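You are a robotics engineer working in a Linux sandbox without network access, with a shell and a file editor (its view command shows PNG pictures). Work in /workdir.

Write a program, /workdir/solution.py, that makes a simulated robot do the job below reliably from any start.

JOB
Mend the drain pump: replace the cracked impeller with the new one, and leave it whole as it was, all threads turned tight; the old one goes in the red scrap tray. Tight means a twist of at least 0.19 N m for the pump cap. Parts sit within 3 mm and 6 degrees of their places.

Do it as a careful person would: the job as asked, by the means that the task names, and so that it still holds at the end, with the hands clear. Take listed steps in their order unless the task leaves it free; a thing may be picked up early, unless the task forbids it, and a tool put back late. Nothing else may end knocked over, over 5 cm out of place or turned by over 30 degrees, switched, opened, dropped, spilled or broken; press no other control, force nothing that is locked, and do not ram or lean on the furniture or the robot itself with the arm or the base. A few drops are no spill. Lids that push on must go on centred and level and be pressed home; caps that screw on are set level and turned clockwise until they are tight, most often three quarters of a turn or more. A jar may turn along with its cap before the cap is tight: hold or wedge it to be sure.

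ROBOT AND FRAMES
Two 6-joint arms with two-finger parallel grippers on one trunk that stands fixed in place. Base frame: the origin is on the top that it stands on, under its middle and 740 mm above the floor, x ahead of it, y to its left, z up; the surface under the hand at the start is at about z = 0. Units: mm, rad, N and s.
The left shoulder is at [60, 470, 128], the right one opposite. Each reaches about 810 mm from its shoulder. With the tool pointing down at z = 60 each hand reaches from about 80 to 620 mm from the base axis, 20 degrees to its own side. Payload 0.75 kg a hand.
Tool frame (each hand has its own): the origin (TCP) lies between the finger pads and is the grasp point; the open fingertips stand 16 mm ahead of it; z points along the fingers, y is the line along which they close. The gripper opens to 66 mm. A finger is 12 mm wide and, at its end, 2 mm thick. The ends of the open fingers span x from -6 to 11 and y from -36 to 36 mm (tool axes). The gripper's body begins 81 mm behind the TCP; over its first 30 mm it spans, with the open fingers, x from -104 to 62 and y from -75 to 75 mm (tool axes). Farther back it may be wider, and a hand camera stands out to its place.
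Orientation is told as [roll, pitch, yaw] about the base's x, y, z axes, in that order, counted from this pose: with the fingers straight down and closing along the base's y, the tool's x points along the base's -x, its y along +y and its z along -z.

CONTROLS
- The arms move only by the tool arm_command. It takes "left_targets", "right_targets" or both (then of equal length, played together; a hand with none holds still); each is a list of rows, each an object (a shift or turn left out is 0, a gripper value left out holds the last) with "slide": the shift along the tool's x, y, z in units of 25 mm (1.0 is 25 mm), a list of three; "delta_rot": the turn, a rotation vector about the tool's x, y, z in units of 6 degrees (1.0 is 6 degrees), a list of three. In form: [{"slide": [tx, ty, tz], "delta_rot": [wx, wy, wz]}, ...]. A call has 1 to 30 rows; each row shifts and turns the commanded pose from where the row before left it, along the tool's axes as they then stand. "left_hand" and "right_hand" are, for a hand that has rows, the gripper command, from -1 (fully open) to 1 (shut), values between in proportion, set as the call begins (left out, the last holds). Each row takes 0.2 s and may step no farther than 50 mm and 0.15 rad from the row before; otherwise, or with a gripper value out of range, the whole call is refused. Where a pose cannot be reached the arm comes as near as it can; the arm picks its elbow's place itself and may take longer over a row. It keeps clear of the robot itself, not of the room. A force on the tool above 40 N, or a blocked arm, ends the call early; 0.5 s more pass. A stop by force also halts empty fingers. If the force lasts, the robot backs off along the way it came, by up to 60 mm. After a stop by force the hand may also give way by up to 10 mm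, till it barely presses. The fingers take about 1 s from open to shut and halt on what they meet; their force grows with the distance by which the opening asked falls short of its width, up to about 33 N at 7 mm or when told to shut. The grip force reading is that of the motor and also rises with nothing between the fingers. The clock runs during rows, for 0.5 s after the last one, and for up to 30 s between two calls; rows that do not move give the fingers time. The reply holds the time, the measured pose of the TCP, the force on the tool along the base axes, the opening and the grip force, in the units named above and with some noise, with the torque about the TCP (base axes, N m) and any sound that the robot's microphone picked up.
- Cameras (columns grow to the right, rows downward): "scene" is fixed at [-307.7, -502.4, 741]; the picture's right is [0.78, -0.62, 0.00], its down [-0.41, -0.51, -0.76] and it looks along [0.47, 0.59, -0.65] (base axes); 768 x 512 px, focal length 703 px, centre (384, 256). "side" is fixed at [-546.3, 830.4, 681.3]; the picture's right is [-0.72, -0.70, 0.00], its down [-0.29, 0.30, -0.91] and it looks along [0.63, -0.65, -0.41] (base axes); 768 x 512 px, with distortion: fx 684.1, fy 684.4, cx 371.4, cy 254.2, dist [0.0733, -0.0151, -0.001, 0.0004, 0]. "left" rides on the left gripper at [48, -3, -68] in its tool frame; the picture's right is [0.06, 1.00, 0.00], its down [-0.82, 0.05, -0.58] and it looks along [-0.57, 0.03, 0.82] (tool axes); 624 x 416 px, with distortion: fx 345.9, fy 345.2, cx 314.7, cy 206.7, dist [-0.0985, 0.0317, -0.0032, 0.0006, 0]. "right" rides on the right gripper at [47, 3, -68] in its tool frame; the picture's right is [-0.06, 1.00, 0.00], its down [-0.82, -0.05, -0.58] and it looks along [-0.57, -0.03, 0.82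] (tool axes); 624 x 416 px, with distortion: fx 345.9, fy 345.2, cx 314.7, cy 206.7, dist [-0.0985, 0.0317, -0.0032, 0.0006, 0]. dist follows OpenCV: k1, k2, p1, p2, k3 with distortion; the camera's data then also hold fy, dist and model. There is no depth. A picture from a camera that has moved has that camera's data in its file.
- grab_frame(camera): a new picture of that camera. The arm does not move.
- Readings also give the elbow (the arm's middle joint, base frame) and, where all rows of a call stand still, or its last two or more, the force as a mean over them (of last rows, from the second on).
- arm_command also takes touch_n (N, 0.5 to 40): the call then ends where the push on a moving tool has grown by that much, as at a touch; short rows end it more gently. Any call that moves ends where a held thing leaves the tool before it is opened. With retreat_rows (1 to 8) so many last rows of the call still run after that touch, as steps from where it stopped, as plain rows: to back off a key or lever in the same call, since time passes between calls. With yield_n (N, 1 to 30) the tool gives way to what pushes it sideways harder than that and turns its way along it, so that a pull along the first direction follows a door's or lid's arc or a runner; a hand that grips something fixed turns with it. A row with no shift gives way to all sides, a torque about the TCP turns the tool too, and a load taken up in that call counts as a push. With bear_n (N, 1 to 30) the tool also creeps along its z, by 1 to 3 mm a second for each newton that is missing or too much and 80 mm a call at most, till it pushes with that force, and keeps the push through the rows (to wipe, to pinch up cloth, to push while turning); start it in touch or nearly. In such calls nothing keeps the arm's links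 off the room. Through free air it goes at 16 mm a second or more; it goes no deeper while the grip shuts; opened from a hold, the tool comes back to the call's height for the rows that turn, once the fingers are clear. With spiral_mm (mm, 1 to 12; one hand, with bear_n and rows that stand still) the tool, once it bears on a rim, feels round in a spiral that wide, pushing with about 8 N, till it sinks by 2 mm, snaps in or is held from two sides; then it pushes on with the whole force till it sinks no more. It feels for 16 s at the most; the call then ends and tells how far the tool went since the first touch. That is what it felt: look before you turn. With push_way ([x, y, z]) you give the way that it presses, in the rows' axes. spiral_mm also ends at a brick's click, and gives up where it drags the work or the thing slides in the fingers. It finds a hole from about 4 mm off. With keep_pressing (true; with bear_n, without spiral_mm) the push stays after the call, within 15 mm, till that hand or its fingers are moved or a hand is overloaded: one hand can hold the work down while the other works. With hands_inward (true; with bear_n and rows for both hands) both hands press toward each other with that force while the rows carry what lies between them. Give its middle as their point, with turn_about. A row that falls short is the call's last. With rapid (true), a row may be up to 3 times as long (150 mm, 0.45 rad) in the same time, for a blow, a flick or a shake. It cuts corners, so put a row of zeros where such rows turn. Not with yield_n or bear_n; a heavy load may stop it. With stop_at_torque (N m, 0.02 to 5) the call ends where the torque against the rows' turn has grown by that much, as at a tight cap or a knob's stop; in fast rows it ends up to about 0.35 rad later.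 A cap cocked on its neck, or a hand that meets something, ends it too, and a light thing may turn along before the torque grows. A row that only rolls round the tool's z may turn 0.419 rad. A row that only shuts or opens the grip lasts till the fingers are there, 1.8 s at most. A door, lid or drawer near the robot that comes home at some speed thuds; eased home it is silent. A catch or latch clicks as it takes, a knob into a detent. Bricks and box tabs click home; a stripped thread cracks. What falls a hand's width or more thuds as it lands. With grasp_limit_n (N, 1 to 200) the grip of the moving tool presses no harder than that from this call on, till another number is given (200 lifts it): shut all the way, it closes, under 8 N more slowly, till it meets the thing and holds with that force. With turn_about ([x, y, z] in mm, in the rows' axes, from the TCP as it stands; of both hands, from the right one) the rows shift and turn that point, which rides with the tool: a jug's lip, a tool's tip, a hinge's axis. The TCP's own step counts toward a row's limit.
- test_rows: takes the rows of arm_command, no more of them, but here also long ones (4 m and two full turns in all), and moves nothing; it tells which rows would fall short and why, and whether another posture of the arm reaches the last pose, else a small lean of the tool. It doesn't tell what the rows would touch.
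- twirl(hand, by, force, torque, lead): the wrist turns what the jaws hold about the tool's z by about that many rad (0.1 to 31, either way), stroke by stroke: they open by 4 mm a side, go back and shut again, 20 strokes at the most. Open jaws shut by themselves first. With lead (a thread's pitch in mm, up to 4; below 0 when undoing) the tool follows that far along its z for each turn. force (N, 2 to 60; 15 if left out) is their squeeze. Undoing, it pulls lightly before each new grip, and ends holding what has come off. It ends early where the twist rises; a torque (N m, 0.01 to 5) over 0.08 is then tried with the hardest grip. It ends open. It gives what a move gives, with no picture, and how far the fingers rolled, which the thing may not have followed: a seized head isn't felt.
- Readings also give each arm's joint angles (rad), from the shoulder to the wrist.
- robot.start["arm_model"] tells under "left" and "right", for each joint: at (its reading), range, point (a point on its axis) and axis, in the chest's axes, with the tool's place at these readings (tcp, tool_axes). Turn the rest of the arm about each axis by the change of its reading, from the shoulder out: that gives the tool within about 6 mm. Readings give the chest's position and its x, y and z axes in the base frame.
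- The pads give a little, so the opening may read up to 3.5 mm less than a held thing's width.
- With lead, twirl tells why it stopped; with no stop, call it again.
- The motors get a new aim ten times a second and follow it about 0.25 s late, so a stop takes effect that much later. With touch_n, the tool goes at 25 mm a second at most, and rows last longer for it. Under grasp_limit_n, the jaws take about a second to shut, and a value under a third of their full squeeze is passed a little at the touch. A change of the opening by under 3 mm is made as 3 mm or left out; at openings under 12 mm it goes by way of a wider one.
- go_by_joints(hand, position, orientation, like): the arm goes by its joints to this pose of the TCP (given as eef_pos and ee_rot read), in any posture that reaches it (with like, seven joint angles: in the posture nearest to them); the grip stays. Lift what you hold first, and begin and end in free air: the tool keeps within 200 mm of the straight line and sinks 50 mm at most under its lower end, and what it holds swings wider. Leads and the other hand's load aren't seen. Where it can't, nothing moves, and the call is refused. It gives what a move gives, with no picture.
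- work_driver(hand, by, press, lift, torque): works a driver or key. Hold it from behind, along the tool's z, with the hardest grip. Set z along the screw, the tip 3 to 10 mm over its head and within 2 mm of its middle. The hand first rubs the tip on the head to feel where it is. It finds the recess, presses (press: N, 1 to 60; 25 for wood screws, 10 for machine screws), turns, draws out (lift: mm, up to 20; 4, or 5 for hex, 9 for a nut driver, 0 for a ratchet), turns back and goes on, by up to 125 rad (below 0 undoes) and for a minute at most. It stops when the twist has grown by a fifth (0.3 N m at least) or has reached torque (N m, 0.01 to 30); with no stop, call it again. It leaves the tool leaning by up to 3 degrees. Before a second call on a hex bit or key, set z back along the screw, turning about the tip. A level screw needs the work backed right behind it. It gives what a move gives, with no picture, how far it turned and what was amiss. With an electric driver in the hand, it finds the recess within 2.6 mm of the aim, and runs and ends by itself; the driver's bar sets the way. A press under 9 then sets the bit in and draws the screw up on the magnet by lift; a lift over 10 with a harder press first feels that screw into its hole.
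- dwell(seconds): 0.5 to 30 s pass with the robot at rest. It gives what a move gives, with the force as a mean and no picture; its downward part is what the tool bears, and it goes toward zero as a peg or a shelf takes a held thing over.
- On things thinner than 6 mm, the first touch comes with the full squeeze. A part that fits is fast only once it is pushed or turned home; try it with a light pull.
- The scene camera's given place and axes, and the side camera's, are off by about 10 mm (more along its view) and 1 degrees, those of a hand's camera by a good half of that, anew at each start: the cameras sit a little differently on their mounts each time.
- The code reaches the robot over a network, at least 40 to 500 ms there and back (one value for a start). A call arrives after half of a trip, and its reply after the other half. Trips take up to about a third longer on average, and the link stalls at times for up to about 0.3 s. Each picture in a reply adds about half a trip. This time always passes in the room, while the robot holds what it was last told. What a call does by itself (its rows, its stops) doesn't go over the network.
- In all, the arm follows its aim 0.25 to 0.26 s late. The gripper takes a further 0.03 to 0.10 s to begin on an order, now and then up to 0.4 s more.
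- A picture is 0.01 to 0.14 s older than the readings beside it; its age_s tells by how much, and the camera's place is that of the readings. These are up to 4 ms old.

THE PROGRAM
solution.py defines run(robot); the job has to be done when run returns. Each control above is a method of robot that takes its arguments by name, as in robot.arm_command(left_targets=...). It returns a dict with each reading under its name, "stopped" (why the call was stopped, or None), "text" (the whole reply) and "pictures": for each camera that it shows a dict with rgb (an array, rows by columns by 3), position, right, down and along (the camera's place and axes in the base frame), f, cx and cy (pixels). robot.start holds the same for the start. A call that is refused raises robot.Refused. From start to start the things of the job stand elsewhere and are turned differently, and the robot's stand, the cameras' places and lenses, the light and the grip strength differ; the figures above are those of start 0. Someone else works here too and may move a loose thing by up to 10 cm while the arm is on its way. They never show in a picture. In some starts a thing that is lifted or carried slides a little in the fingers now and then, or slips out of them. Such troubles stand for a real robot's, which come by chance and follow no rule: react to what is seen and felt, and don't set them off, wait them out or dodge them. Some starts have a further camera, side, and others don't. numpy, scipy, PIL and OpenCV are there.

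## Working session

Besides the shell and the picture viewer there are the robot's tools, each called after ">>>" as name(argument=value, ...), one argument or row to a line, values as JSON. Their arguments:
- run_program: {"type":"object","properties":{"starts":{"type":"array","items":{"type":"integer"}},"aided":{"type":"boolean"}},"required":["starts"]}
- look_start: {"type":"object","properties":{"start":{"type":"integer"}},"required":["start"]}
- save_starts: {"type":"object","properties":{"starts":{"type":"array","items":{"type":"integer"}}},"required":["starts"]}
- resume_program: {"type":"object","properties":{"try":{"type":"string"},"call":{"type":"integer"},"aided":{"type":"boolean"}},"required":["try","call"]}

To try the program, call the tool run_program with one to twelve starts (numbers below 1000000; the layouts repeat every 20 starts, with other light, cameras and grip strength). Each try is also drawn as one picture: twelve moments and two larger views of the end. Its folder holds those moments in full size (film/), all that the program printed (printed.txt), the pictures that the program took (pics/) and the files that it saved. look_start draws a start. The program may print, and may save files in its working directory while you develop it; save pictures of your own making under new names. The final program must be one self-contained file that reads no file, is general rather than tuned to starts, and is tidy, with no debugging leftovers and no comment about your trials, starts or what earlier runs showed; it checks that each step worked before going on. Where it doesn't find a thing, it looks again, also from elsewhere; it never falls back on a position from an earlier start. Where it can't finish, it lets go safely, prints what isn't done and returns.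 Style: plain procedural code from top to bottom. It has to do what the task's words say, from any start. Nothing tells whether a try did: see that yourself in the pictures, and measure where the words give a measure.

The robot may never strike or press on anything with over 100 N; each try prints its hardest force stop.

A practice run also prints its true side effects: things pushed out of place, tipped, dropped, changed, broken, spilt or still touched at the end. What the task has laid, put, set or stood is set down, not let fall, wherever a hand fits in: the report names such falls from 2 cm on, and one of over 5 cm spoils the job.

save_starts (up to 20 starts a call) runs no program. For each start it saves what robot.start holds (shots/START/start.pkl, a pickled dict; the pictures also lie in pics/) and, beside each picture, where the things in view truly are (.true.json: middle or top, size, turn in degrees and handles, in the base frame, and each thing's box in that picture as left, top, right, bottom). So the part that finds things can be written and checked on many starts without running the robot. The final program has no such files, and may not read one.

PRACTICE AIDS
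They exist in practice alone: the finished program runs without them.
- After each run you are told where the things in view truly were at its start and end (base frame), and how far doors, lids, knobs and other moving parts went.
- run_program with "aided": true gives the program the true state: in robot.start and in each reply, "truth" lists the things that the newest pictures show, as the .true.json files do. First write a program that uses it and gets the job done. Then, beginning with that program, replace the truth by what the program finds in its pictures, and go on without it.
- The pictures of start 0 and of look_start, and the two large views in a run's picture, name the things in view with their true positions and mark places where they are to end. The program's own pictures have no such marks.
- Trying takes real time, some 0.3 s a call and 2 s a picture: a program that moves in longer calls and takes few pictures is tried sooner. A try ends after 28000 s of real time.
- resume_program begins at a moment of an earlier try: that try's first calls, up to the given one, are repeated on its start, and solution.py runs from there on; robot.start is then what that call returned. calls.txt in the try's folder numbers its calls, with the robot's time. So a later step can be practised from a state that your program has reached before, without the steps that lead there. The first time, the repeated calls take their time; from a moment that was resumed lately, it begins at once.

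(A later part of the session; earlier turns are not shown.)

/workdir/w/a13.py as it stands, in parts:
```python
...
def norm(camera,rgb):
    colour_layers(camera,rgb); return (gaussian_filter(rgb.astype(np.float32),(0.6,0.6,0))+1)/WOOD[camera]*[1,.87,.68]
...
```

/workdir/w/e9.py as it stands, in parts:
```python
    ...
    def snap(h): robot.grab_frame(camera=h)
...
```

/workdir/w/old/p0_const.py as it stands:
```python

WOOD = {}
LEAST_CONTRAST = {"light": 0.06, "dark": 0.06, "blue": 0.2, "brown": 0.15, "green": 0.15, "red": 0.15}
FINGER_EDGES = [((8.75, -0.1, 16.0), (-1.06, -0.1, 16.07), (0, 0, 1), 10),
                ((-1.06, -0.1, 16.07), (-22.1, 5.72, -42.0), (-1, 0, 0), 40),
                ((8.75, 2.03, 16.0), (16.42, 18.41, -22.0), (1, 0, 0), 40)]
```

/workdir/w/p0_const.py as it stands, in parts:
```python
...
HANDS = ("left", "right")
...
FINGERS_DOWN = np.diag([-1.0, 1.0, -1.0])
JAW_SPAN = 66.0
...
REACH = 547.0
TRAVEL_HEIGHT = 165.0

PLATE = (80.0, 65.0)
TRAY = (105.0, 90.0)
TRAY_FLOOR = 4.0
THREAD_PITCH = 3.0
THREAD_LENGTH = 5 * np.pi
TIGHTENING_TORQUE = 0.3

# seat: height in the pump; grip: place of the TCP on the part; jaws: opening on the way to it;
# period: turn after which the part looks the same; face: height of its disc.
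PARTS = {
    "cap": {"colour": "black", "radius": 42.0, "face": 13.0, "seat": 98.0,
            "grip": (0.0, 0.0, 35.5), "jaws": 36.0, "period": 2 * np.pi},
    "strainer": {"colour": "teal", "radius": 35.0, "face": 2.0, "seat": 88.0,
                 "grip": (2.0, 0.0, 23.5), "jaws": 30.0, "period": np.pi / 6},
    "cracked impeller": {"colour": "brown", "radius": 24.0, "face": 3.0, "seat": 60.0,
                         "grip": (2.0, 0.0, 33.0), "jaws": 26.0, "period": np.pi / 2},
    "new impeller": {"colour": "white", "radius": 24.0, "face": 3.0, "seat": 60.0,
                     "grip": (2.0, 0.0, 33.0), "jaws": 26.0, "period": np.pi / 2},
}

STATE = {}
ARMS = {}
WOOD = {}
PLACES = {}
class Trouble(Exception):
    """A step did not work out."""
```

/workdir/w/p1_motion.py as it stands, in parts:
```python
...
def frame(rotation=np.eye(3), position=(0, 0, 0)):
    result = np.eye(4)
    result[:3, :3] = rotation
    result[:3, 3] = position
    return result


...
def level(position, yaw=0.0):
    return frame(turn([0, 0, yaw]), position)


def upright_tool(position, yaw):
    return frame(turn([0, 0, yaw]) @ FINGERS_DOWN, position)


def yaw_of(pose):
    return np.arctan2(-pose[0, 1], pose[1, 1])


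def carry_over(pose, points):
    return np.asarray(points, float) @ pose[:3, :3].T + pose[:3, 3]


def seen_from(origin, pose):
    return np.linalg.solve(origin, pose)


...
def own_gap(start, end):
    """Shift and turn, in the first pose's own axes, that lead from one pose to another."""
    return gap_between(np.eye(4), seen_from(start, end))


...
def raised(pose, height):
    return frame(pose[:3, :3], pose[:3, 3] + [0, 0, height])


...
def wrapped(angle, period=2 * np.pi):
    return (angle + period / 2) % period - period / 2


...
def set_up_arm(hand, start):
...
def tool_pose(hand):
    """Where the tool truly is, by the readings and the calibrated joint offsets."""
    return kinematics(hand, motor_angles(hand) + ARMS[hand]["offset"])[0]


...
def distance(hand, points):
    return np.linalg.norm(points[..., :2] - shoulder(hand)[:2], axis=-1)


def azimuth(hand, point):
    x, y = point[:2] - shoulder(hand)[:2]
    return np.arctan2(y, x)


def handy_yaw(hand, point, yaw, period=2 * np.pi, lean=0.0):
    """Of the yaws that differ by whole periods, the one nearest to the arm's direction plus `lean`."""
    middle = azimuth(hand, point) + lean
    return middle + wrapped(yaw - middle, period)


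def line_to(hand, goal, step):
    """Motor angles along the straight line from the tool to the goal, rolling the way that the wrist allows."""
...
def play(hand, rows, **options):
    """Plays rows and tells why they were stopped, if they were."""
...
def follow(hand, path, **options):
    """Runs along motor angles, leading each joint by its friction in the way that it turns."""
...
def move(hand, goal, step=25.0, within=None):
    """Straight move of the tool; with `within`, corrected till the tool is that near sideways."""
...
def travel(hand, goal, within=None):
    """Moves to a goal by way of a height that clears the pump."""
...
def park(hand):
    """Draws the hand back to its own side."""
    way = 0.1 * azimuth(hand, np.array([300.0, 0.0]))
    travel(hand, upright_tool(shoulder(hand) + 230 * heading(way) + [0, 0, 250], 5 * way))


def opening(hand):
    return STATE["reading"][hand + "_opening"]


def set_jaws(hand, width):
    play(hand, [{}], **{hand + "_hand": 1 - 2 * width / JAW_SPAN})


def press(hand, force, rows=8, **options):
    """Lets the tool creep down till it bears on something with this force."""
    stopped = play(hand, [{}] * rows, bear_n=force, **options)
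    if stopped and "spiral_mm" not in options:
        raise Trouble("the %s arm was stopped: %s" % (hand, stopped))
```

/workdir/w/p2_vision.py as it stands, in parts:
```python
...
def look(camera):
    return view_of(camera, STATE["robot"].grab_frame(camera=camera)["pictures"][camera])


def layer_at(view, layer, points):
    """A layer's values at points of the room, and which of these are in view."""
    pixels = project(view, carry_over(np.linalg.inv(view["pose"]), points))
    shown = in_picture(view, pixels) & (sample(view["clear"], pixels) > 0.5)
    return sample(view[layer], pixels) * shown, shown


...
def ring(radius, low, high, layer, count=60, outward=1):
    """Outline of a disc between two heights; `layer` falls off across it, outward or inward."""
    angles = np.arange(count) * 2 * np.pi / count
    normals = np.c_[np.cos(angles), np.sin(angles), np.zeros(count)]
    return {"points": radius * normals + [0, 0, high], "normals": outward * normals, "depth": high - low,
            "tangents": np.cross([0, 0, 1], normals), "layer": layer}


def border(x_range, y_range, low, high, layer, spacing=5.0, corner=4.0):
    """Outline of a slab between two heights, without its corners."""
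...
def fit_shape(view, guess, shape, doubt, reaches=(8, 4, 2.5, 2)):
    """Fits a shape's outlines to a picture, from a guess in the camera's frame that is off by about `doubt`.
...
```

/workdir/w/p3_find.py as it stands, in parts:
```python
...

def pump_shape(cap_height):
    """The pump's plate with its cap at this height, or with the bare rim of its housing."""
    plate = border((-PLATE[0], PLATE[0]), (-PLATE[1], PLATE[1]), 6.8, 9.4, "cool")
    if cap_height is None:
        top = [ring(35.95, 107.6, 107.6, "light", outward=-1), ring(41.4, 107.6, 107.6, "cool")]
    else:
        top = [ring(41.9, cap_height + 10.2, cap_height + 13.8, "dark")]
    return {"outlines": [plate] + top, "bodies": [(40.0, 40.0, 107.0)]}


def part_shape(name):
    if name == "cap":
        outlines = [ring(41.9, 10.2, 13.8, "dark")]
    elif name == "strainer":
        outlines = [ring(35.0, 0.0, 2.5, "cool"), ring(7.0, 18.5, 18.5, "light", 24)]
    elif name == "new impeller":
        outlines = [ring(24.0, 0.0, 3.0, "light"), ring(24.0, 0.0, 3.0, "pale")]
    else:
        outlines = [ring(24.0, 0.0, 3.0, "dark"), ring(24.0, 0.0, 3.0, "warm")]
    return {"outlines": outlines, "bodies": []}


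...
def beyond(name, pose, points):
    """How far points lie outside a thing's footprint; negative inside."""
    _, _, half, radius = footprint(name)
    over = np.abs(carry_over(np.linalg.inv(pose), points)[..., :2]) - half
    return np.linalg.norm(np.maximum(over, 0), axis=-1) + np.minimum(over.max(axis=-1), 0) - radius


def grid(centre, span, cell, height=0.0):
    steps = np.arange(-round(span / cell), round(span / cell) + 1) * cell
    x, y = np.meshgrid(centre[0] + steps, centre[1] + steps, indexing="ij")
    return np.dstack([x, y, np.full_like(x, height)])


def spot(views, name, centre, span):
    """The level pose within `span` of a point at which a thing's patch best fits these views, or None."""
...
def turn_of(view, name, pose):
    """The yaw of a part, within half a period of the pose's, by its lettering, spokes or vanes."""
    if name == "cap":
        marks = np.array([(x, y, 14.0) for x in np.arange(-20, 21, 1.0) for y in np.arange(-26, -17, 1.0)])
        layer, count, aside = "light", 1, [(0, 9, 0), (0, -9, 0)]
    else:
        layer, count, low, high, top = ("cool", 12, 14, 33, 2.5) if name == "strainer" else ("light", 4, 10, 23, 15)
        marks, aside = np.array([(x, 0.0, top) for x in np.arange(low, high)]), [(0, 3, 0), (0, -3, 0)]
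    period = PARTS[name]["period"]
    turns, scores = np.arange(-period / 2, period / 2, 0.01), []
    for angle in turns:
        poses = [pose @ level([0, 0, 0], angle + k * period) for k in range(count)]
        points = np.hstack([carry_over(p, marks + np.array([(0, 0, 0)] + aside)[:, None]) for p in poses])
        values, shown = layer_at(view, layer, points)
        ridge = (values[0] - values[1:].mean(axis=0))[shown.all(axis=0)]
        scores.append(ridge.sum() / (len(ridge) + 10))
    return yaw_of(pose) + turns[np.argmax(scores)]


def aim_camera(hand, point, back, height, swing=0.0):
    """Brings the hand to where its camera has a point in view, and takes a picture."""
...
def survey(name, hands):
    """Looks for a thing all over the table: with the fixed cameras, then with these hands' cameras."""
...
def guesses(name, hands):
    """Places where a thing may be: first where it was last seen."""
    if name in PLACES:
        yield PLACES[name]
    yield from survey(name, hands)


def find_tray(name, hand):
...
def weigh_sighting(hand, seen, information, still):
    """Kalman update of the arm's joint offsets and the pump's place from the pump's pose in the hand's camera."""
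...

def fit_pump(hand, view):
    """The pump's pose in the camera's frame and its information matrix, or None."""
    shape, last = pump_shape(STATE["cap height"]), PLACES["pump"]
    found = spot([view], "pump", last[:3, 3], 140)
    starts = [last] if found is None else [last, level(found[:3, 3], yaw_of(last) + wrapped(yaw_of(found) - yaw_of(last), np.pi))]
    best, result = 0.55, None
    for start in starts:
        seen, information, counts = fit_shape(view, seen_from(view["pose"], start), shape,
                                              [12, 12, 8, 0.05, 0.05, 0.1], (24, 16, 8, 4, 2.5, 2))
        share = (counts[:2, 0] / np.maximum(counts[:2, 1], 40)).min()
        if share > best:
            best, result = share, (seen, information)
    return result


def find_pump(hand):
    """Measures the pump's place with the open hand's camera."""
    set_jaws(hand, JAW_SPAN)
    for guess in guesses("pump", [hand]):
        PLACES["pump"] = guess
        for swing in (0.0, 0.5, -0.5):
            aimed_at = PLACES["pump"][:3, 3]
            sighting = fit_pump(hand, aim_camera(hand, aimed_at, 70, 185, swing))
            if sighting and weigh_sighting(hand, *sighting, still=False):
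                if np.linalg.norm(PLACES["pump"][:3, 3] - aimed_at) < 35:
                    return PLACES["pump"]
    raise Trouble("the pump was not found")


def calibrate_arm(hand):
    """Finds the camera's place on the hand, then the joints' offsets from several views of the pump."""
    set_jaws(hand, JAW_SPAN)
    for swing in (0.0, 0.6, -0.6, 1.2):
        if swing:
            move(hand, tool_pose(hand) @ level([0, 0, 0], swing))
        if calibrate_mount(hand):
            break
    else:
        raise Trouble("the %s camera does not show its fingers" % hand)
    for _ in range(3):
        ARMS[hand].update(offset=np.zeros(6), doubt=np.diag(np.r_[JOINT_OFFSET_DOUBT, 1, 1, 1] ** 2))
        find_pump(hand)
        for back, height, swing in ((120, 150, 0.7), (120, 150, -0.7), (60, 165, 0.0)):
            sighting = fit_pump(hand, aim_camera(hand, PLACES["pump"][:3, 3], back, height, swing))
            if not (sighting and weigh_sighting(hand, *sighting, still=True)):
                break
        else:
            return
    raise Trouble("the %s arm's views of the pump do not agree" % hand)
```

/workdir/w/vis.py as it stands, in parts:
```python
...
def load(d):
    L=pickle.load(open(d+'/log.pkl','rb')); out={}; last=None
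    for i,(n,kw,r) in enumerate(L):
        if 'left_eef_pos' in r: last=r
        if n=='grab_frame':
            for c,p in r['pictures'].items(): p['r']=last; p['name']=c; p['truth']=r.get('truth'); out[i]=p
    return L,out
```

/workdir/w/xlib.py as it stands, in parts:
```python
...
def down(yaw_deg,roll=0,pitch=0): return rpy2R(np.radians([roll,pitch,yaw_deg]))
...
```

View /workdir/w/m1.png

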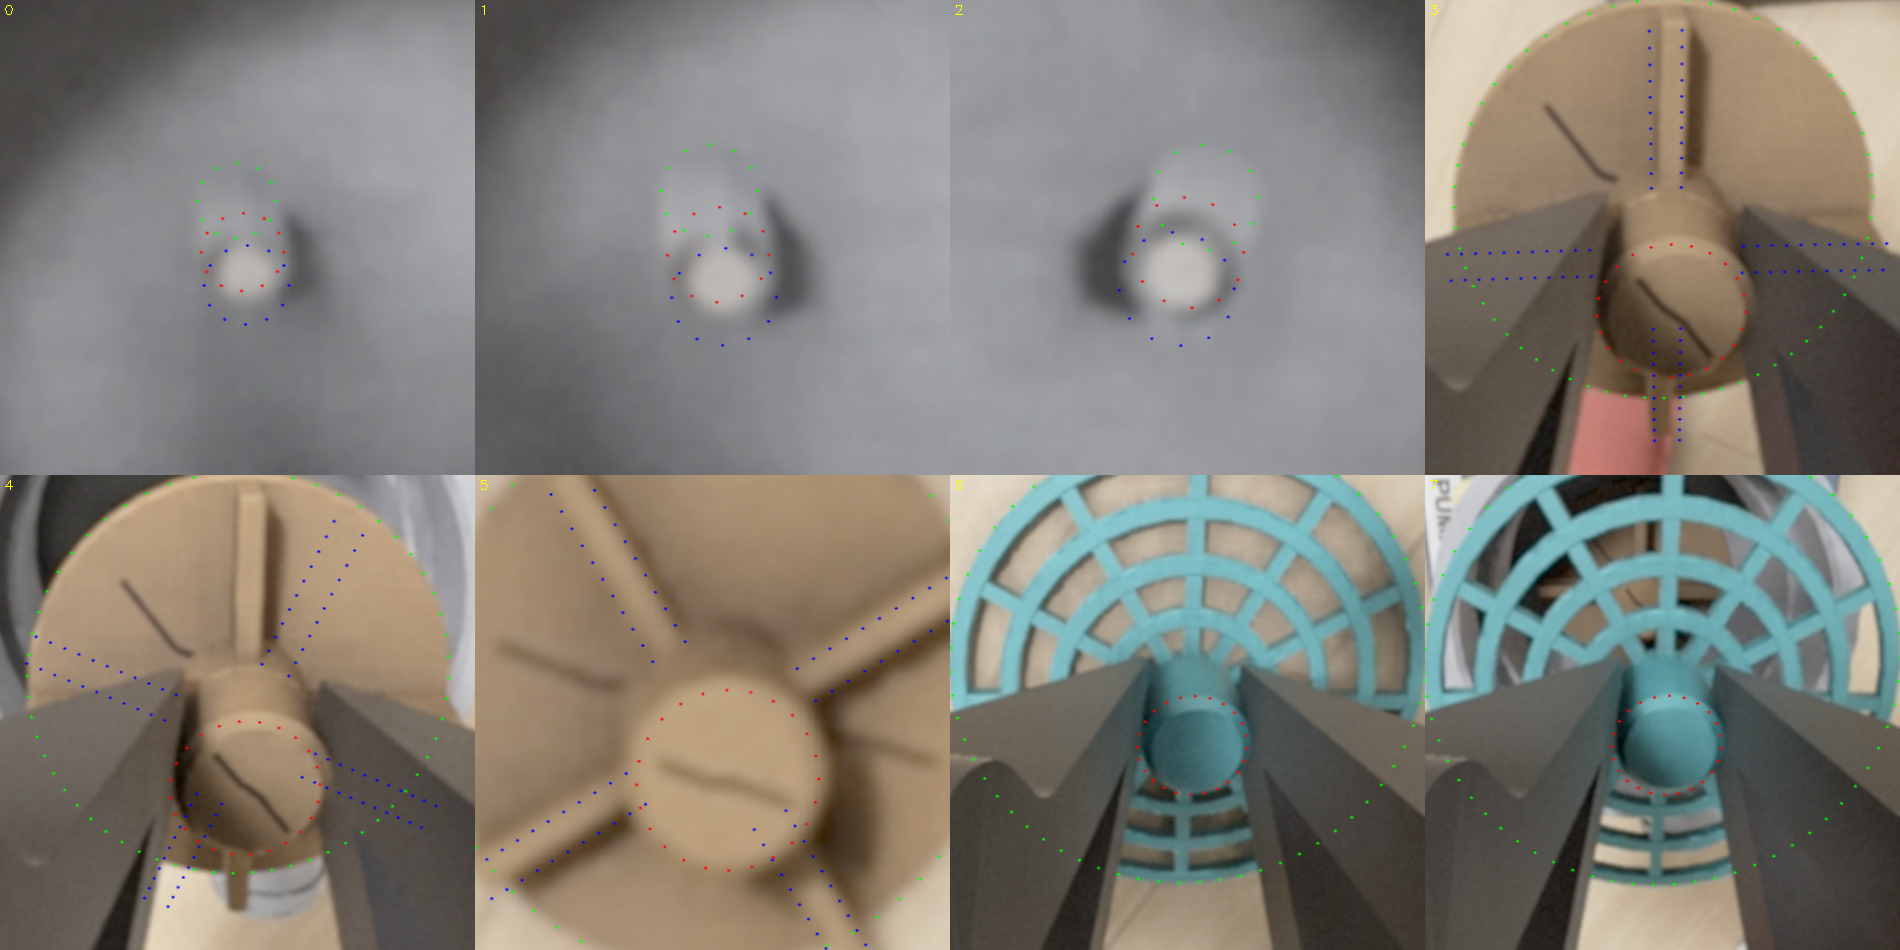

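```bash
cd /workdir/w && cp p3_find.py old/p3_find_v1.py && python3 - <<'EOF'
import re
s=open('p0_const.py').read()
a=s.index('PLATE = '); b=s.index('STATE = {}')
s=s[:a]+'''PLATE = (80.0, 65.0)
TRAY = (105.0, 90.0)
TRAY_FLOOR = 4.0
THREAD_PITCH = 3.0
THREAD_LENGTH = np.radians(910)
STROKE = np.radians(142)
TIGHTENING_TORQUE = 0.3

# face: height of the disc; seat: height in the pump; entry: height at which it meets the pump on its way in;
# grip: place of the TCP on the part; jaws: opening on the way to it; period: turn after which it looks the same.
IMPELLER = {"radius": 24.0, "face": 3.0, "seat": 60.0, "entry": 73.0,
            "grip": (2.0, 0.0, 32.0), "jaws": 26.0, "period": np.pi / 2}
PARTS = {
    "cap": {"colour": "black", "radius": 42.0, "face": 13.0, "seat": 98.0, "entry": 108.0,
            "grip": (0.0, 0.0, 35.0), "jaws": 36.0, "period": 2 * np.pi},
    "strainer": {"colour": "teal", "radius": 35.0, "face": 2.0, "seat": 88.0, "entry": 108.0,
                 "grip": (2.0, 0.0, 22.5), "jaws": 30.0, "period": np.pi / 6},
    "cracked impeller": {"colour": "brown", **IMPELLER},
    "new impeller": {"colour": "white", **IMPELLER},
}

'''+s[b:]
open('p0_const.py','w').write(s)

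s=open('p3_find.py').read()
a=s.index('def pump_shape'); b=s.index('def part_shape')
s=s[:a]+'''def pump_shape():
    """The pump's plate, with the cap if that is home and with the housing's rim if the cap is off."""
    outlines = [border((-PLATE[0], PLATE[0]), (-PLATE[1], PLATE[1]), 6.8, 9.4, "cool")]
    if STATE["cap"] == "home":
        outlines += [ring(41.9, 108.2, 111.8, "dark")]
    if STATE["cap"] == "off":
        outlines += [ring(35.95, 107.6, 107.6, "light", outward=-1), ring(41.4, 107.6, 107.6, "cool")]
    return {"outlines": outlines, "bodies": [(40.0, 40.0, 107.0)]}


'''+s[b:]
s=s.replace('''        outlines = [ring(35.0, 0.0, 2.5, "cool"), ring(7.0, 18.5, 18.5, "light", 24)]''','''        outlines = [ring(35.0, 0.0, 2.5, "cool")]''')
s=s.replace('''("light", 4, 10, 23, 15)''','''("light", 4, 10, 23, 13.5)''')
a=s.index('def fit_pump'); b=s.index('def calibrate_arm')
s=s[:a]+'''def fit_pump(view):
    """The pump's pose in the camera's frame and its information matrix, or None."""
    last = PLACES["pump"]
    found = spot([view], "pump", last[:3, 3], 140)
    starts = [last]
    if found is not None:
        turned = wrapped(yaw_of(found) - yaw_of(last), np.pi)
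        starts += [level(found[:3, 3], yaw_of(last) + wrapped(turned + k * np.pi / 2, np.pi)) for k in (0, 1)]
    best, result = 0.6, None
    for start in starts:
        seen, information, counts = fit_shape(view, seen_from(view["pose"], start), pump_shape(),
                                              [12, 12, 8, 0.05, 0.05, 0.1], (24, 16, 8, 4, 2.5, 2))
        share = (counts[:2, 0] / np.maximum(counts[:2, 1], 40)).min()
        if share > best:
            best, result = share, (seen, information)
        if best > 0.85:
            break
    return result


def find_pump(hand):
    """Measures the pump's place with the open hand's camera, and gives the view that shows it."""
    set_jaws(hand, JAW_SPAN)
    for guess in guesses("pump", [hand]):
        PLACES["pump"] = guess
        for swing in (0.0, 0.5, -0.5):
            aimed_at = PLACES["pump"][:3, 3]
            view = aim_camera(hand, aimed_at, 60, 190, swing)
            sighting = fit_pump(view)
            if sighting and weigh_sighting(hand, *sighting, still=False):
                if np.linalg.norm(PLACES["pump"][:3, 3] - aimed_at) < 35:
                    view["pose"] = tool_pose(hand) @ ARMS[hand]["mount"]
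                    return view
    raise Trouble("the pump was not found")


'''+s[b:]
s=s.replace('sighting = fit_pump(hand, aim_camera','sighting = fit_pump(aim_camera')
s+='''

# ---------------------------------------------------------------- parts

def fit_part(view, name, guess, doubt, reaches=(16, 8, 4, 2.5, 2)):
    """A part's pose in the room, from a guess that is off by about `doubt`, or None."""
    seen, _, counts = fit_shape(view, seen_from(view["pose"], guess), part_shape(name), doubt, reaches)
    if counts[:, 0].max() < 0.55 * max(counts[0, 1], 20):
        return None
    return view["pose"] @ seen


def colour_share(view, name, pose):
    """How much of a part's disc at this pose shows the part's colour."""
    points = grid((0, 0), PARTS[name]["radius"], 2.0, PARTS[name]["face"])
    points = points[beyond(name, np.eye(4), points) < -2]
    values, shown = layer_at(view, PARTS[name]["colour"], carry_over(pose, points))
    return values.sum() / max(shown.sum(), 0.3 * len(points))


def seat_of(name):
    return PLACES["pump"] @ level([0, 0, PARTS[name]["seat"]], STATE["turns"].get(name, 0.0))


def find_in_pump(hand, name):
    """A part's pose if it is in the pump, else None."""
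    view = find_pump(hand)
    pose = seat_of(name)
    if name == "cap":
        pose = fit_part(view, name, raised(pose, 4), [0.5, 0.5, 5, 0.005, 0.005, 0.001], (12, 6, 3, 2))
    else:
        view = aim_camera(hand, pose[:3, 3], 15, 150)
    if pose is None or colour_share(view, name, pose) < 0.3:
        return None
    return level(pose[:3, 3], turn_of(view, name, pose))


def find_outside(hand, name):
    """Measures the pose of a part that lies on the table or in a tray."""
    set_jaws(hand, JAW_SPAN)
    for guess in guesses(name, [hand]):
        for swing in (0.0, 0.6):
            guess = spot([aim_camera(hand, guess[:3, 3], 50, 200, swing)], name, guess[:3, 3], 140)
            if guess is None or beyond("pump", PLACES["pump"], guess[:3, 3]) < -20:
                break
            view = aim_camera(hand, guess[:3, 3], 25, PARTS[name]["grip"][2] + 65, swing)
            pose = fit_part(view, name, raised(guess, TRAY_FLOOR / 2), [5, 5, 3, 0.005, 0.005, 0.001])
            if pose is not None and colour_share(view, name, pose) > 0.3:
                PLACES[name] = level(pose[:3, 3], turn_of(view, name, pose))
                return PLACES[name]
    raise Trouble("the %s was not found" % name)


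def measure_hold(hand):
    """Measures how the held part sits in the fingers."""
    arm = ARMS[hand]
    name, tool = arm["holds"], tool_pose(hand)
    if not 10.5 < opening(hand) < 17.5:
        raise Trouble("the %s is not between the fingers" % name)
    pose = fit_part(look(hand), name, tool @ arm["hold"], [3, 3, 3, 0.02, 0.02, 0.001], (24, 16, 8, 4, 2.5, 2))
    if pose is None:
        raise Trouble("the %s does not sit right in the fingers" % name)
    arm["hold"] = seen_from(tool, pose)


def find_room(hand, name, hands):
    """A bare spot near the pump, on the table or in the green tray, that all these hands reach."""
    radius, pump = PARTS[name]["radius"], PLACES["pump"][:3, 3]
    points = grid(pump, 400, 10.0).reshape(-1, 3)
    away = np.linalg.norm(points - pump, axis=1)
    free = (away > 140) & (points[:, 0] > 100) & (points[:, 0] < pump[0] + 30) & (np.linalg.norm(points, axis=1) > 150)
    for reacher in hands:
        free &= (distance(reacher, points) > 190) & (distance(reacher, points) < REACH)
    for other, pose in PLACES.items():
        gap = beyond(other, pose, points)
        free &= (other == name) | ((np.abs(gap) if other == "green tray" else gap) > radius + 18)
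    for _ in range(8):
        if not free.any():
            break
        point = points[free][np.argmin(away[free])]
        view = aim_camera(hand, point, 50, 200)
        around = grid(point, radius + 10, 3.0)
        around = around[np.linalg.norm(around - point, axis=-1) < radius + 10]
        if max(layer_at(view, ground, around)[0].mean() for ground in ("wood", "green")) > 0.93:
            return point
        free &= np.linalg.norm(points - point, axis=1) > 35
    raise Trouble("there is no room to lay the %s down" % name)
'''
open('p3_find.py','w').write(s)
EOF
cat > p4_job.py <<'EOF'


# ---------------------------------------------------------------- handling

def lower(hand, goal):
    """Goes down slowly to a goal, and stops at anything in the way."""
    if follow(hand, line_to(hand, goal, 5.0), touch_n=15):
        raise Trouble("the %s hand met something on its way down" % hand)


def lift(hand, height=TRAVEL_HEIGHT):
    here = tool_pose(hand)
    if here[2, 3] < height:
        move(hand, upright_tool([here[0, 3], here[1, 3], height], yaw_of(here)), step=10)


def take_hold(hand, name, pose, lean=0.0):
    """Shuts the fingers on a part, with the wrist as near to `lean` as the part allows."""
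    part = PARTS[name]
    yaw = handy_yaw(hand, pose[:3, 3], yaw_of(pose), min(part["period"], np.pi), lean)
    goal = level(pose[:3, 3], yaw) @ frame(FINGERS_DOWN, part["grip"])
    above = 25.0 if name in PLACES or name == "cap" else 132.0 - goal[2, 3]
    set_jaws(hand, part["jaws"])
    travel(hand, raised(goal, max(above, 25.0)), within=1.5)
    lower(hand, goal)
    move(hand, goal, within=1.0)
    set_jaws(hand, 0)
    ARMS[hand].update(holds=name, hold=seen_from(tool_pose(hand), pose))
    ARMS[hand]["hold"][1, 3] = 0
    if not 10.5 < opening(hand) < 17.5:
        let_go(hand)
        raise Trouble("the fingers missed the %s" % name)


def let_go(hand):
    """Opens the fingers a little and draws them up."""
    set_jaws(hand, PARTS[ARMS[hand]["holds"]]["jaws"])
    ARMS[hand]["holds"] = None
    lift(hand)


def held_pose(hand):
    return tool_pose(hand) @ ARMS[hand]["hold"]


def tool_for(hand, pose):
    """The tool pose that brings the held part to this pose."""
    return pose @ np.linalg.inv(ARMS[hand]["hold"])


def set_down(hand):
    """Sets the held part down at the place that is noted for it."""
    name = ARMS[hand]["holds"]
    point = PLACES[name][:3, 3] * [1, 1, 0]
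    in_tray = any(beyond(tray, PLACES[tray], point) < 0 for tray in ("green tray", "red tray") if tray in PLACES)
    yaw = azimuth(hand, point) + yaw_of(held_pose(hand)) - yaw_of(tool_pose(hand))
    pose = level(point + [0, 0, TRAY_FLOOR * in_tray], yaw)
    travel(hand, tool_for(hand, raised(pose, 40)))
    lower(hand, tool_for(hand, raised(pose, 6)))
    press(hand, 3, rows=5)
    if abs(held_pose(hand)[2, 3] - pose[2, 3]) > 9:
        raise Trouble("the %s does not come to rest" % name)
    PLACES[name] = level(held_pose(hand)[:3, 3], yaw)
    let_go(hand)


def pick_up(hand, name, pose, place, lean=0.0):
    """Lifts a part; `place` is where it may be set down."""
    take_hold(hand, name, pose, lean)
    PLACES[name] = level(place)
    lift(hand)
    measure_hold(hand)


def twist(hand, angle, force, step=0.2, **options):
    """Rolls the tool, anticlockwise from above, while it bears down; tells whether a torque stopped it."""
    count = int(abs(angle) / step) + 1
    rows = [{"delta_rot": [0, 0, -angle / count / np.radians(6)]}] * count
    stopped = play(hand, rows, bear_n=force, **options)
    if stopped and "torque" not in stopped:
        raise Trouble("the %s arm was stopped: %s" % (hand, stopped))
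    return bool(stopped)


# ---------------------------------------------------------------- the job

def look_around():
    """Finds the pump and the trays, and gives each hand its share of the work."""
    for hand in HANDS:
        park(hand)
    for name in ("pump", "green tray", "red tray"):
        PLACES[name] = next(survey(name, HANDS), None)
        if PLACES[name] is None:
            del PLACES[name]
            raise Trouble("the %s was not found" % name)
    STATE["worker"], STATE["helper"] = sorted(HANDS, key=lambda hand: distance(hand, PLACES["green tray"][:3, 3]))


def get_ready():
    hand = STATE["worker"]
    calibrate_arm(hand)
    PLACES["new impeller"] = find_tray("green tray", hand)
    find_outside(hand, "new impeller")


def find_cap(hand):
    """The pose of the cap on the pump; keeps count of how far it is unscrewed."""
    pose = find_in_pump(hand, "cap")
    if pose is None:
        raise Trouble("the cap is not on the pump")
    turned = yaw_of(pose) - yaw_of(PLACES["pump"])
    STATE["unscrewed"] += wrapped(turned - STATE["turns"].setdefault("cap", turned) - STATE["unscrewed"])
    return pose


def take_cap_off():
    hand = STATE["worker"]
    room = find_room(hand, "cap", [hand])
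    for _ in range(12):
        take_hold(hand, "cap", find_cap(hand), -STROKE / 2)
        left = THREAD_LENGTH - STATE["unscrewed"]
        last = left < STROKE - 1.0
        angle = STROKE if last else min(STROKE, left - 0.8)
        STATE["cap"] = "loose"
        twist(hand, angle, 6)
        STATE["unscrewed"] += angle
        if last:
            PLACES["cap"] = level(room)
            STATE["cap"] = "off"
            lift(hand)
            measure_hold(hand)
            set_down(hand)
            return
        let_go(hand)
    raise Trouble("the cap does not come off")


def take_out(hand, name, place):
    pose = find_in_pump(hand, name)
    if pose is None:
        raise Trouble("the %s is not in the pump" % name)
    STATE["turns"][name] = yaw_of(pose) - yaw_of(PLACES["pump"])
    pick_up(hand, name, pose, place)
    set_down(hand)


def take_strainer_out():
    hand = STATE["worker"]
    take_out(hand, "strainer", find_room(hand, "strainer", [hand]))


def scrap_old_impeller():
    worker, helper, name = STATE["worker"], STATE["helper"], "cracked impeller"
    if distance(helper, PLACES["pump"][:3, 3]) > REACH:
        take_out(worker, name, find_room(worker, name, HANDS))
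    park(worker)
    calibrate_arm(helper)
    tray = find_tray("red tray", helper)
    if name in PLACES:
        pick_up(helper, name, find_outside(helper, name), tray[:3, 3])
        set_down(helper)
    else:
        take_out(helper, name, tray[:3, 3])
    pose = find_outside(helper, name)
    if beyond("red tray", find_tray("red tray", helper), pose[:3, 3]) > -PARTS[name]["radius"]:
        raise Trouble("the cracked impeller is not in the red tray")
    park(helper)
    STATE["turns"]["new impeller"] = STATE["turns"][name]


def put_in(name, force):
    hand, part = STATE["worker"], PARTS[name]
    find_pump(hand)
    pose = find_outside(hand, name)
    pick_up(hand, name, pose, pose[:3, 3])
    seat = seat_of(name)
    in_hand = yaw_of(held_pose(hand)) - yaw_of(tool_pose(hand))
    seat = level(seat[:3, 3], in_hand + handy_yaw(hand, seat[:3, 3], yaw_of(seat) - in_hand, part["period"]))
    travel(hand, tool_for(hand, raised(seat, 122 - part["seat"])), within=2.0)
    measure_hold(hand)
    entry = tool_for(hand, raised(seat, part["entry"] + 4 - part["seat"]))
    lower(hand, entry)
    move(hand, entry, within=0.7)
    press(hand, force, rows=15)
    if held_pose(hand)[2, 3] > part["seat"] + 4:
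        press(hand, force, spiral_mm=4)
    if held_pose(hand)[2, 3] > part["seat"] + 4:
        raise Trouble("the %s does not go in" % name)
    del PLACES[name]
    let_go(hand)
    if find_in_pump(hand, name) is None:
        raise Trouble("the %s is not in the pump" % name)


def run(robot):
    STATE.update({"robot": robot, "reading": robot.start, "cap": "home", "turns": {}, "unscrewed": 0.0,
                  "fixed cameras": [camera for camera in robot.start["pictures"] if camera not in HANDS]})
    for hand in HANDS:
        set_up_arm(hand, robot.start)
    look_around()
    get_ready()
    take_cap_off()
    take_strainer_out()
    scrap_old_impeller()
    put_in("new impeller", 10)
    put_in("strainer", 5)
EOF
cat > dev.py <<'EOF'

# ---- development harness
import pickle, time, copy, functools, traceback, os
np.set_printoptions(precision=2, suppress=True, linewidth=220)
LOG=[]; DEG=np.array([1,1,1,57.3,57.3,57.3]); DEV={'base':0,'truth':{},'ck':{},'depth':0}
class Proxy:
    def __init__(s,robot):
        s._r=robot; s.start=robot.start; s.Refused=robot.Refused; LOG.clear(); LOG.append(('start',{},robot.start,None)); note(robot.start)
    def __getattr__(s,name):
        f=getattr(s._r,name)
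        def g(**kw):
            r=f(**kw); note(r); keep=dict(r)
            if name=='grab_frame':
                keep['pictures']={c:{**p,'rgb':cv2.imencode('.png',p['rgb'])[1]} for c,p in r['pictures'].items()}
            LOG.append((name,kw,keep,snapshot() if name=='grab_frame' else None))
            if name!='grab_frame' and extra(r): print('      [%d] !! %s'%(ncall(),extra(r)))
            return r
        return g
def snapshot():
    return copy.deepcopy({'ARMS':ARMS,'PLACES':PLACES,'WOOD':WOOD,'STATE':{k:v for k,v in STATE.items() if k not in ('robot','reading','watch')}})
def ncall(): return DEV['base']+len(LOG)-1
def note(r):
    for o in r.get('truth') or []: DEV['truth'][o['name']]=o
def extra(r):
    return [l for l in r['text'].split('\n') if l and not l.startswith(('t:','left_','right_','chest','left joints allow','right joints allow'))] or ''
def say(*a): print('  '*DEV['depth']+'[%d t=%.0f]'%(ncall(),STATE['reading']['t']),*a)
def ps(T):
    if T is None: return 'None'
    return '(%.1f %.1f %.1f | %.1f tilt %.1f)'%(*T[:3,3],np.degrees(yaw_of(T)),np.degrees(np.arccos(min(1,abs(T[2,2])))))
TN={'pump':'drain pump','cap':'pump cap','strainer':'coin strainer','green tray':'green spares tray','red tray':'red scrap tray'}
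def ts(name):
    o=DEV['truth'].get(TN.get(name,name))
    return '' if o is None else 'true(%.0f %.0f %.0f | %.0f tilt %s)'%(o['centre'][0],o['centre'][1],o['foot_top_z'][0],o['yaw'],o.get('tilt'))
def hs(h):
    r=STATE['reading']
    return 'tool%s F=%s T=%s op=%s'%(ps(tool_pose(h)),r[h+'_wrist_force'],r[h+'_ft_torque'],r[h+'_opening'])
def wrap(name,after=None,nest=False):
    f=globals().get(name)
    if f is None: return
    @functools.wraps(f)
    def g(*a,**k):
        lab=name+str([x for x in a if isinstance(x,(str,int,float))])+(str(k) if k else '')
        if nest:
            say('>',lab); DEV['ck'][ncall()]=(lab,snapshot()); DEV['depth']+=1
        try: out=f(*a,**k)
        except Exception as e:
            if nest: DEV['depth']-=1
            say(lab,'RAISED',repr(e)); raise
        if nest: DEV['depth']-=1
        if after:
            m=after(out,*a,**k)
            if m is not None: say(lab,m)
        return out
    globals()[name]=g
def hold_text(h):
    H=np.linalg.inv(ARMS[h]['hold']); return 'tcp in part %s tilt %s'%(H[:3,3],np.degrees(ARMS[h]['hold'][:2,2]))
wrap('find_pump',lambda o,h:'%s %s off=%s'%(ps(PLACES['pump']),ts('pump'),np.degrees(ARMS[h]['offset'])))
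wrap('weigh_sighting',lambda o,h,*a,**k:None if o else 'REJECTED')
wrap('fit_pump',lambda o,*a:None if o else 'NONE')
wrap('calibrate_mount',lambda o,h:'%s %s'%(o,ARMS[h]['mount'][:3,3]))
wrap('calibrate_arm',lambda o,h:'%s %s off=%s'%(ps(PLACES['pump']),ts('pump'),np.degrees(ARMS[h]['offset'])))
wrap('find_tray',lambda o,n,h:ps(o)+ts(n))
wrap('find_outside',lambda o,h,n:ps(o)+ts(n))
wrap('find_in_pump',lambda o,h,n:ps(o)+ts(n))
wrap('find_cap',lambda o,h:'unscrewed %.1f'%np.degrees(STATE['unscrewed']))
wrap('find_room',lambda o,*a:o)
wrap('colour_share',lambda o,*a:'%.2f'%o)
wrap('fit_part',lambda o,*a:None if o is not None else 'NONE')
wrap('measure_hold',lambda o,h:hold_text(h)+' held'+ps(held_pose(h))+ts(ARMS[h]['holds']))
wrap('take_hold',lambda o,h,*a:hs(h)+' '+hold_text(h))
wrap('press',lambda o,h,*a,**k:hs(h)+(' held'+ps(held_pose(h)) if ARMS[h]['holds'] else ''))
wrap('lower',lambda o,h,g:'err %s'%(own_gap(tool_pose(h),g)*DEG))
wrap('move',lambda o,h,g,step=25,within=None:None if within is None else 'err %s'%(own_gap(tool_pose(h),g)*DEG))
wrap('twist',lambda o,h,*a,**k:'%s '%o+hs(h))
for n in ('look_around','get_ready','take_cap_off','take_strainer_out','scrap_old_impeller','put_in','put_cap_on','screw_cap_home','set_down','pick_up','make_safe','shift_pump','attempt'): wrap(n,nest=True)
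_run=run
def finish():
    pickle.dump(LOG,open('log.pkl','wb')); pickle.dump(DEV['ck'],open('ck.pkl','wb'))
def resume(robot,snap,base):
    DEV['base']=base; robot=Proxy(robot)
    ARMS.update(snap['ARMS']); PLACES.update(snap['PLACES']); WOOD.update(snap['WOOD']); STATE.update(snap['STATE'],robot=robot,reading=robot.start)
def run(robot):
    try: _run(Proxy(robot))
    except Exception: traceback.print_exc(file=__import__('sys').stdout)
    finally: finish()
EOF
cat > mk.sh <<'EOF'
#!/bin/bash
# usage: mk.sh [final | dev | extra.py]
cd /workdir/w
cat p0_const.py p1_motion.py p2_vision.py p3_find.py p4_job.py > ../solution.py
if [ "$1" != final ]; then cat dev.py >> ../solution.py; fi
if [ -f "$1" ]; then cat "$1" >> ../solution.py; fi
python3 -m py_compile ../solution.py && wc -l ../solution.py
EOF
chmod +x mk.sh; ./mk.sh dev; python3 -c "
import pickle; s=pickle.load(open('/workdir/shots/0/start.pkl','rb')); print(s.keys()); import json; print(json.load(open('/workdir/shots/0/pics/000_scene.true.json')) )" 2>&1 | cut -c1-900; python3 -m pyflakes ../solution.py 2>&1 | head
```

```text
1091 ../solution.py
dict_keys(['stopped', 'text', 't', 'left_eef_pos', 'left_ee_rot', 'left_wrist_force', 'left_ft_torque', 'left_opening', 'left_grip_force', 'left_joint angles', 'left_elbow', 'right_eef_pos', 'right_ee_rot', 'right_wrist_force', 'right_ft_torque', 'right_opening', 'right_grip_force', 'right_joint angles', 'right_elbow', 'chest position', 'chest axes', 'pictures', 'arm_model'])
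{'time_s': 0.0, 'things': [{'name': 'drain pump', 'centre': [255.0, 39.0, 54.0], 'size': [160.0, 130.0, 108.0], 'yaw': -66.0, 'tilt': 0, 'foot_top_z': [0.0, 108.0], 'box': [396, 206, 526, 319]}, {'name': 'new impeller', 'centre': [204.0, 296.0, 17.0], 'size': [48.0, 48.0, 26.0], 'yaw': -108.0, 'tilt': 0, 'foot_top_z': [4.0, 30.0], 'box': [321, 190, 349, 214]}, {'name': 'pump cap', 'centre': [255.0, 39.0, 115.0], 'size': [84.0, 84.0, 34.0], 'yaw': -66.0, 'tilt': 0, 'foot_top_z': [98.0, 132.0], 'handles': [[255.0, 39.0, 123.0]], 'box': [438, 199, 498, 239]}, {'name': 'pump scrap', 'top': [258.0, -250.0, 4.0], 'size': [204.0, 174.0], 'yaw': -70.0}, {'name': 'pump leaflet', 'centre': [509.0, 132.0, 133.0], 'size': [420.0, 193.0, 265.0], 'yaw': -95.0, 'tilt': 0, 'foot_top_z': [0.0, 265.0], 'box': [417, 0, 664, 273]}, {'name': 'red scrap tray', 'centre': [258.0, -250.0, 6.0], 'size': [210.0, 1
python3.13: No module named pyflakes
```

>>> run_program(
  starts=[0],
  aided=true,
)

```text
start 0: the program ran to its end; ended at 239 s after 150 calls; force stops 0; side effects: none; picture: runs/014_start0/film.png
truly, at the start (base frame, mm): drain pump middle [255.0, 39.0, 54.0], turned -66.0 degrees; new impeller middle [204.0, 296.0, 17.0], turned -108.0 degrees; pump cap middle [255.0, 39.0, 115.0], turned -66.0 degrees; pump scrap top [258.0, -250.0, 4.0], turned -70.0 degrees; pump leaflet middle [509.0, 132.0, 133.0], turned -95.0 degrees; red scrap tray middle [258.0, -250.0, 6.0], turned -70.0 degrees; green spares tray middle [258.0, 325.0, 6.0], turned -108.0 degrees
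truly, at the end (base frame, mm): drain pump middle [255.0, 39.0, 54.0], turned -66.0 degrees; new impeller middle [204.0, 296.0, 17.0], turned -108.0 degrees; coin strainer middle [166.0, 151.0, 9.0], turned -70.0 degrees; pump cap middle [150.0, -62.0, 17.0], turned 100.0 degrees; cracked impeller middle [255.0, 39.0, 73.0], turned -66.0 degrees; pump scrap top [258.0, -250.0, 4.0], turned -70.0 degrees; green spares tray middle [258.0, 325.0, 6.0], turned -108.0 degrees; red scrap tray middle [258.0, -250.0, 6.0], turned -70.0 degrees; pump leaflet middle [509.0, 132.0, 133.0], turned -95.0 degrees
 -0.28  0.33]
    [125 t=202] press['left', 3]{'rows': 5} tool(159.2 -57.9 34.8 | -78.9 tilt 0.2) F=[1.4, -2.7, 11.7] T=[0.48, 0.02, -0.07] op=13.0 held(159.2 -58.4 1.3 | 101.6 tilt 0.2)
[127 t=207] > take_strainer_out[]
  [129 t=210] find_room['left', 'strainer'] [171.17 153.53   0.  ]
  [132 t=213] find_pump['left'] (260.8 44.0 0.0 | 114.9 tilt 0.0) true(255 39 0 | -66 tilt 0) off=[-0.06  0.03  0.21 -2.04 -0.22 -1.67]
  [135 t=216] colour_share['strainer'] 0.76
  [135 t=216] find_in_pump['left', 'strainer'] (260.8 44.0 88.0 | 114.8 tilt 0.0)true(255 39 88 | -66 tilt 0)
  [135 t=216] > pick_up['left', 'strainer']
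    [138 t=220] move['left']{'step': 30, 'within': 1.5} err [ 0.05  0.18 -1.77  0.18  0.02 -0.11]
    [139 t=222] lower['left'] err [ 1.16  0.57  3.23  0.11  0.3  -0.24]
    [141 t=224] move['left']{'within': 1.0} err [-0.15  0.22 -2.1  -0.14 -0.26 -0.02]
    [142 t=225] take_hold['left', 'strainer', 0.0] tool(260.9 42.9 108.4 | -65.4 tilt 0.4) F=[-1.6, -0.3, 2.1] T=[-0.23, -0.09, -0.01] op=12.4 tcp in part [-1.04 -0.01 20.42] tilt [ 0.38 -0.03]
    [144 t=227] measure_hold['left'] tcp in part [-1.28 -0.07 19.51] tilt [ 0.35 -0.17] held(260.7 45.9 142.2 | 114.7 tilt 0.4)true(255 41 141 | -66 tilt 0)
  [144 t=227] > set_down['left']
    [147 t=233] lower['left'] err [-0.06  0.85  0.04  0.02 -0.28  0.3 ]
    [148 t=234] press['left', 3]{'rows': 5} tool(171.3 151.5 21.1 | -70.4 tilt 0.7) F=[0.5, -0.3, 2.7] T=[0.17, 0.06, 0.01] op=12.4 held(170.7 152.8 1.6 | 109.8 tilt 0.3)
[150 t=239] > scrap_old_impeller[]
  [150 t=239] find_room['left', 'cracked impeller'] RAISED Trouble('there is no room to lay the cracked impeller down')
[150 t=239] scrap_old_impeller[] RAISED Trouble('there is no room to lay the cracked impeller down')
Traceback (most recent call last):
  File "solution.py", line 1089, in run
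    try: _run(Proxy(robot))
         ~~~~^^^^^^^^^^^^^^
  File "solution.py", line 1004, in run
    scrap_old_impeller()
    ~~~~~~~~~~~~~~~~~~^^
  File "solution.py", line 1051, in g
    try: out=f(*a,**k)
             ~^^^^^^^^
  File "solution.py", line 955, in scrap_old_impeller
    take_out(worker, name, find_room(worker, name, HANDS))
                           ~~~~~~~~~^^^^^^^^^^^^^^^^^^^^^
  File "solution.py", line 1051, in g
    try: out=f(*a,**k)
             ~^^^^^^^^
  File "solution.py", line 800, in find_room
    raise Trouble("there is no room to lay the %s down" % name)
<run_path>.Trouble: there is no room to lay the cracked impeller down
```

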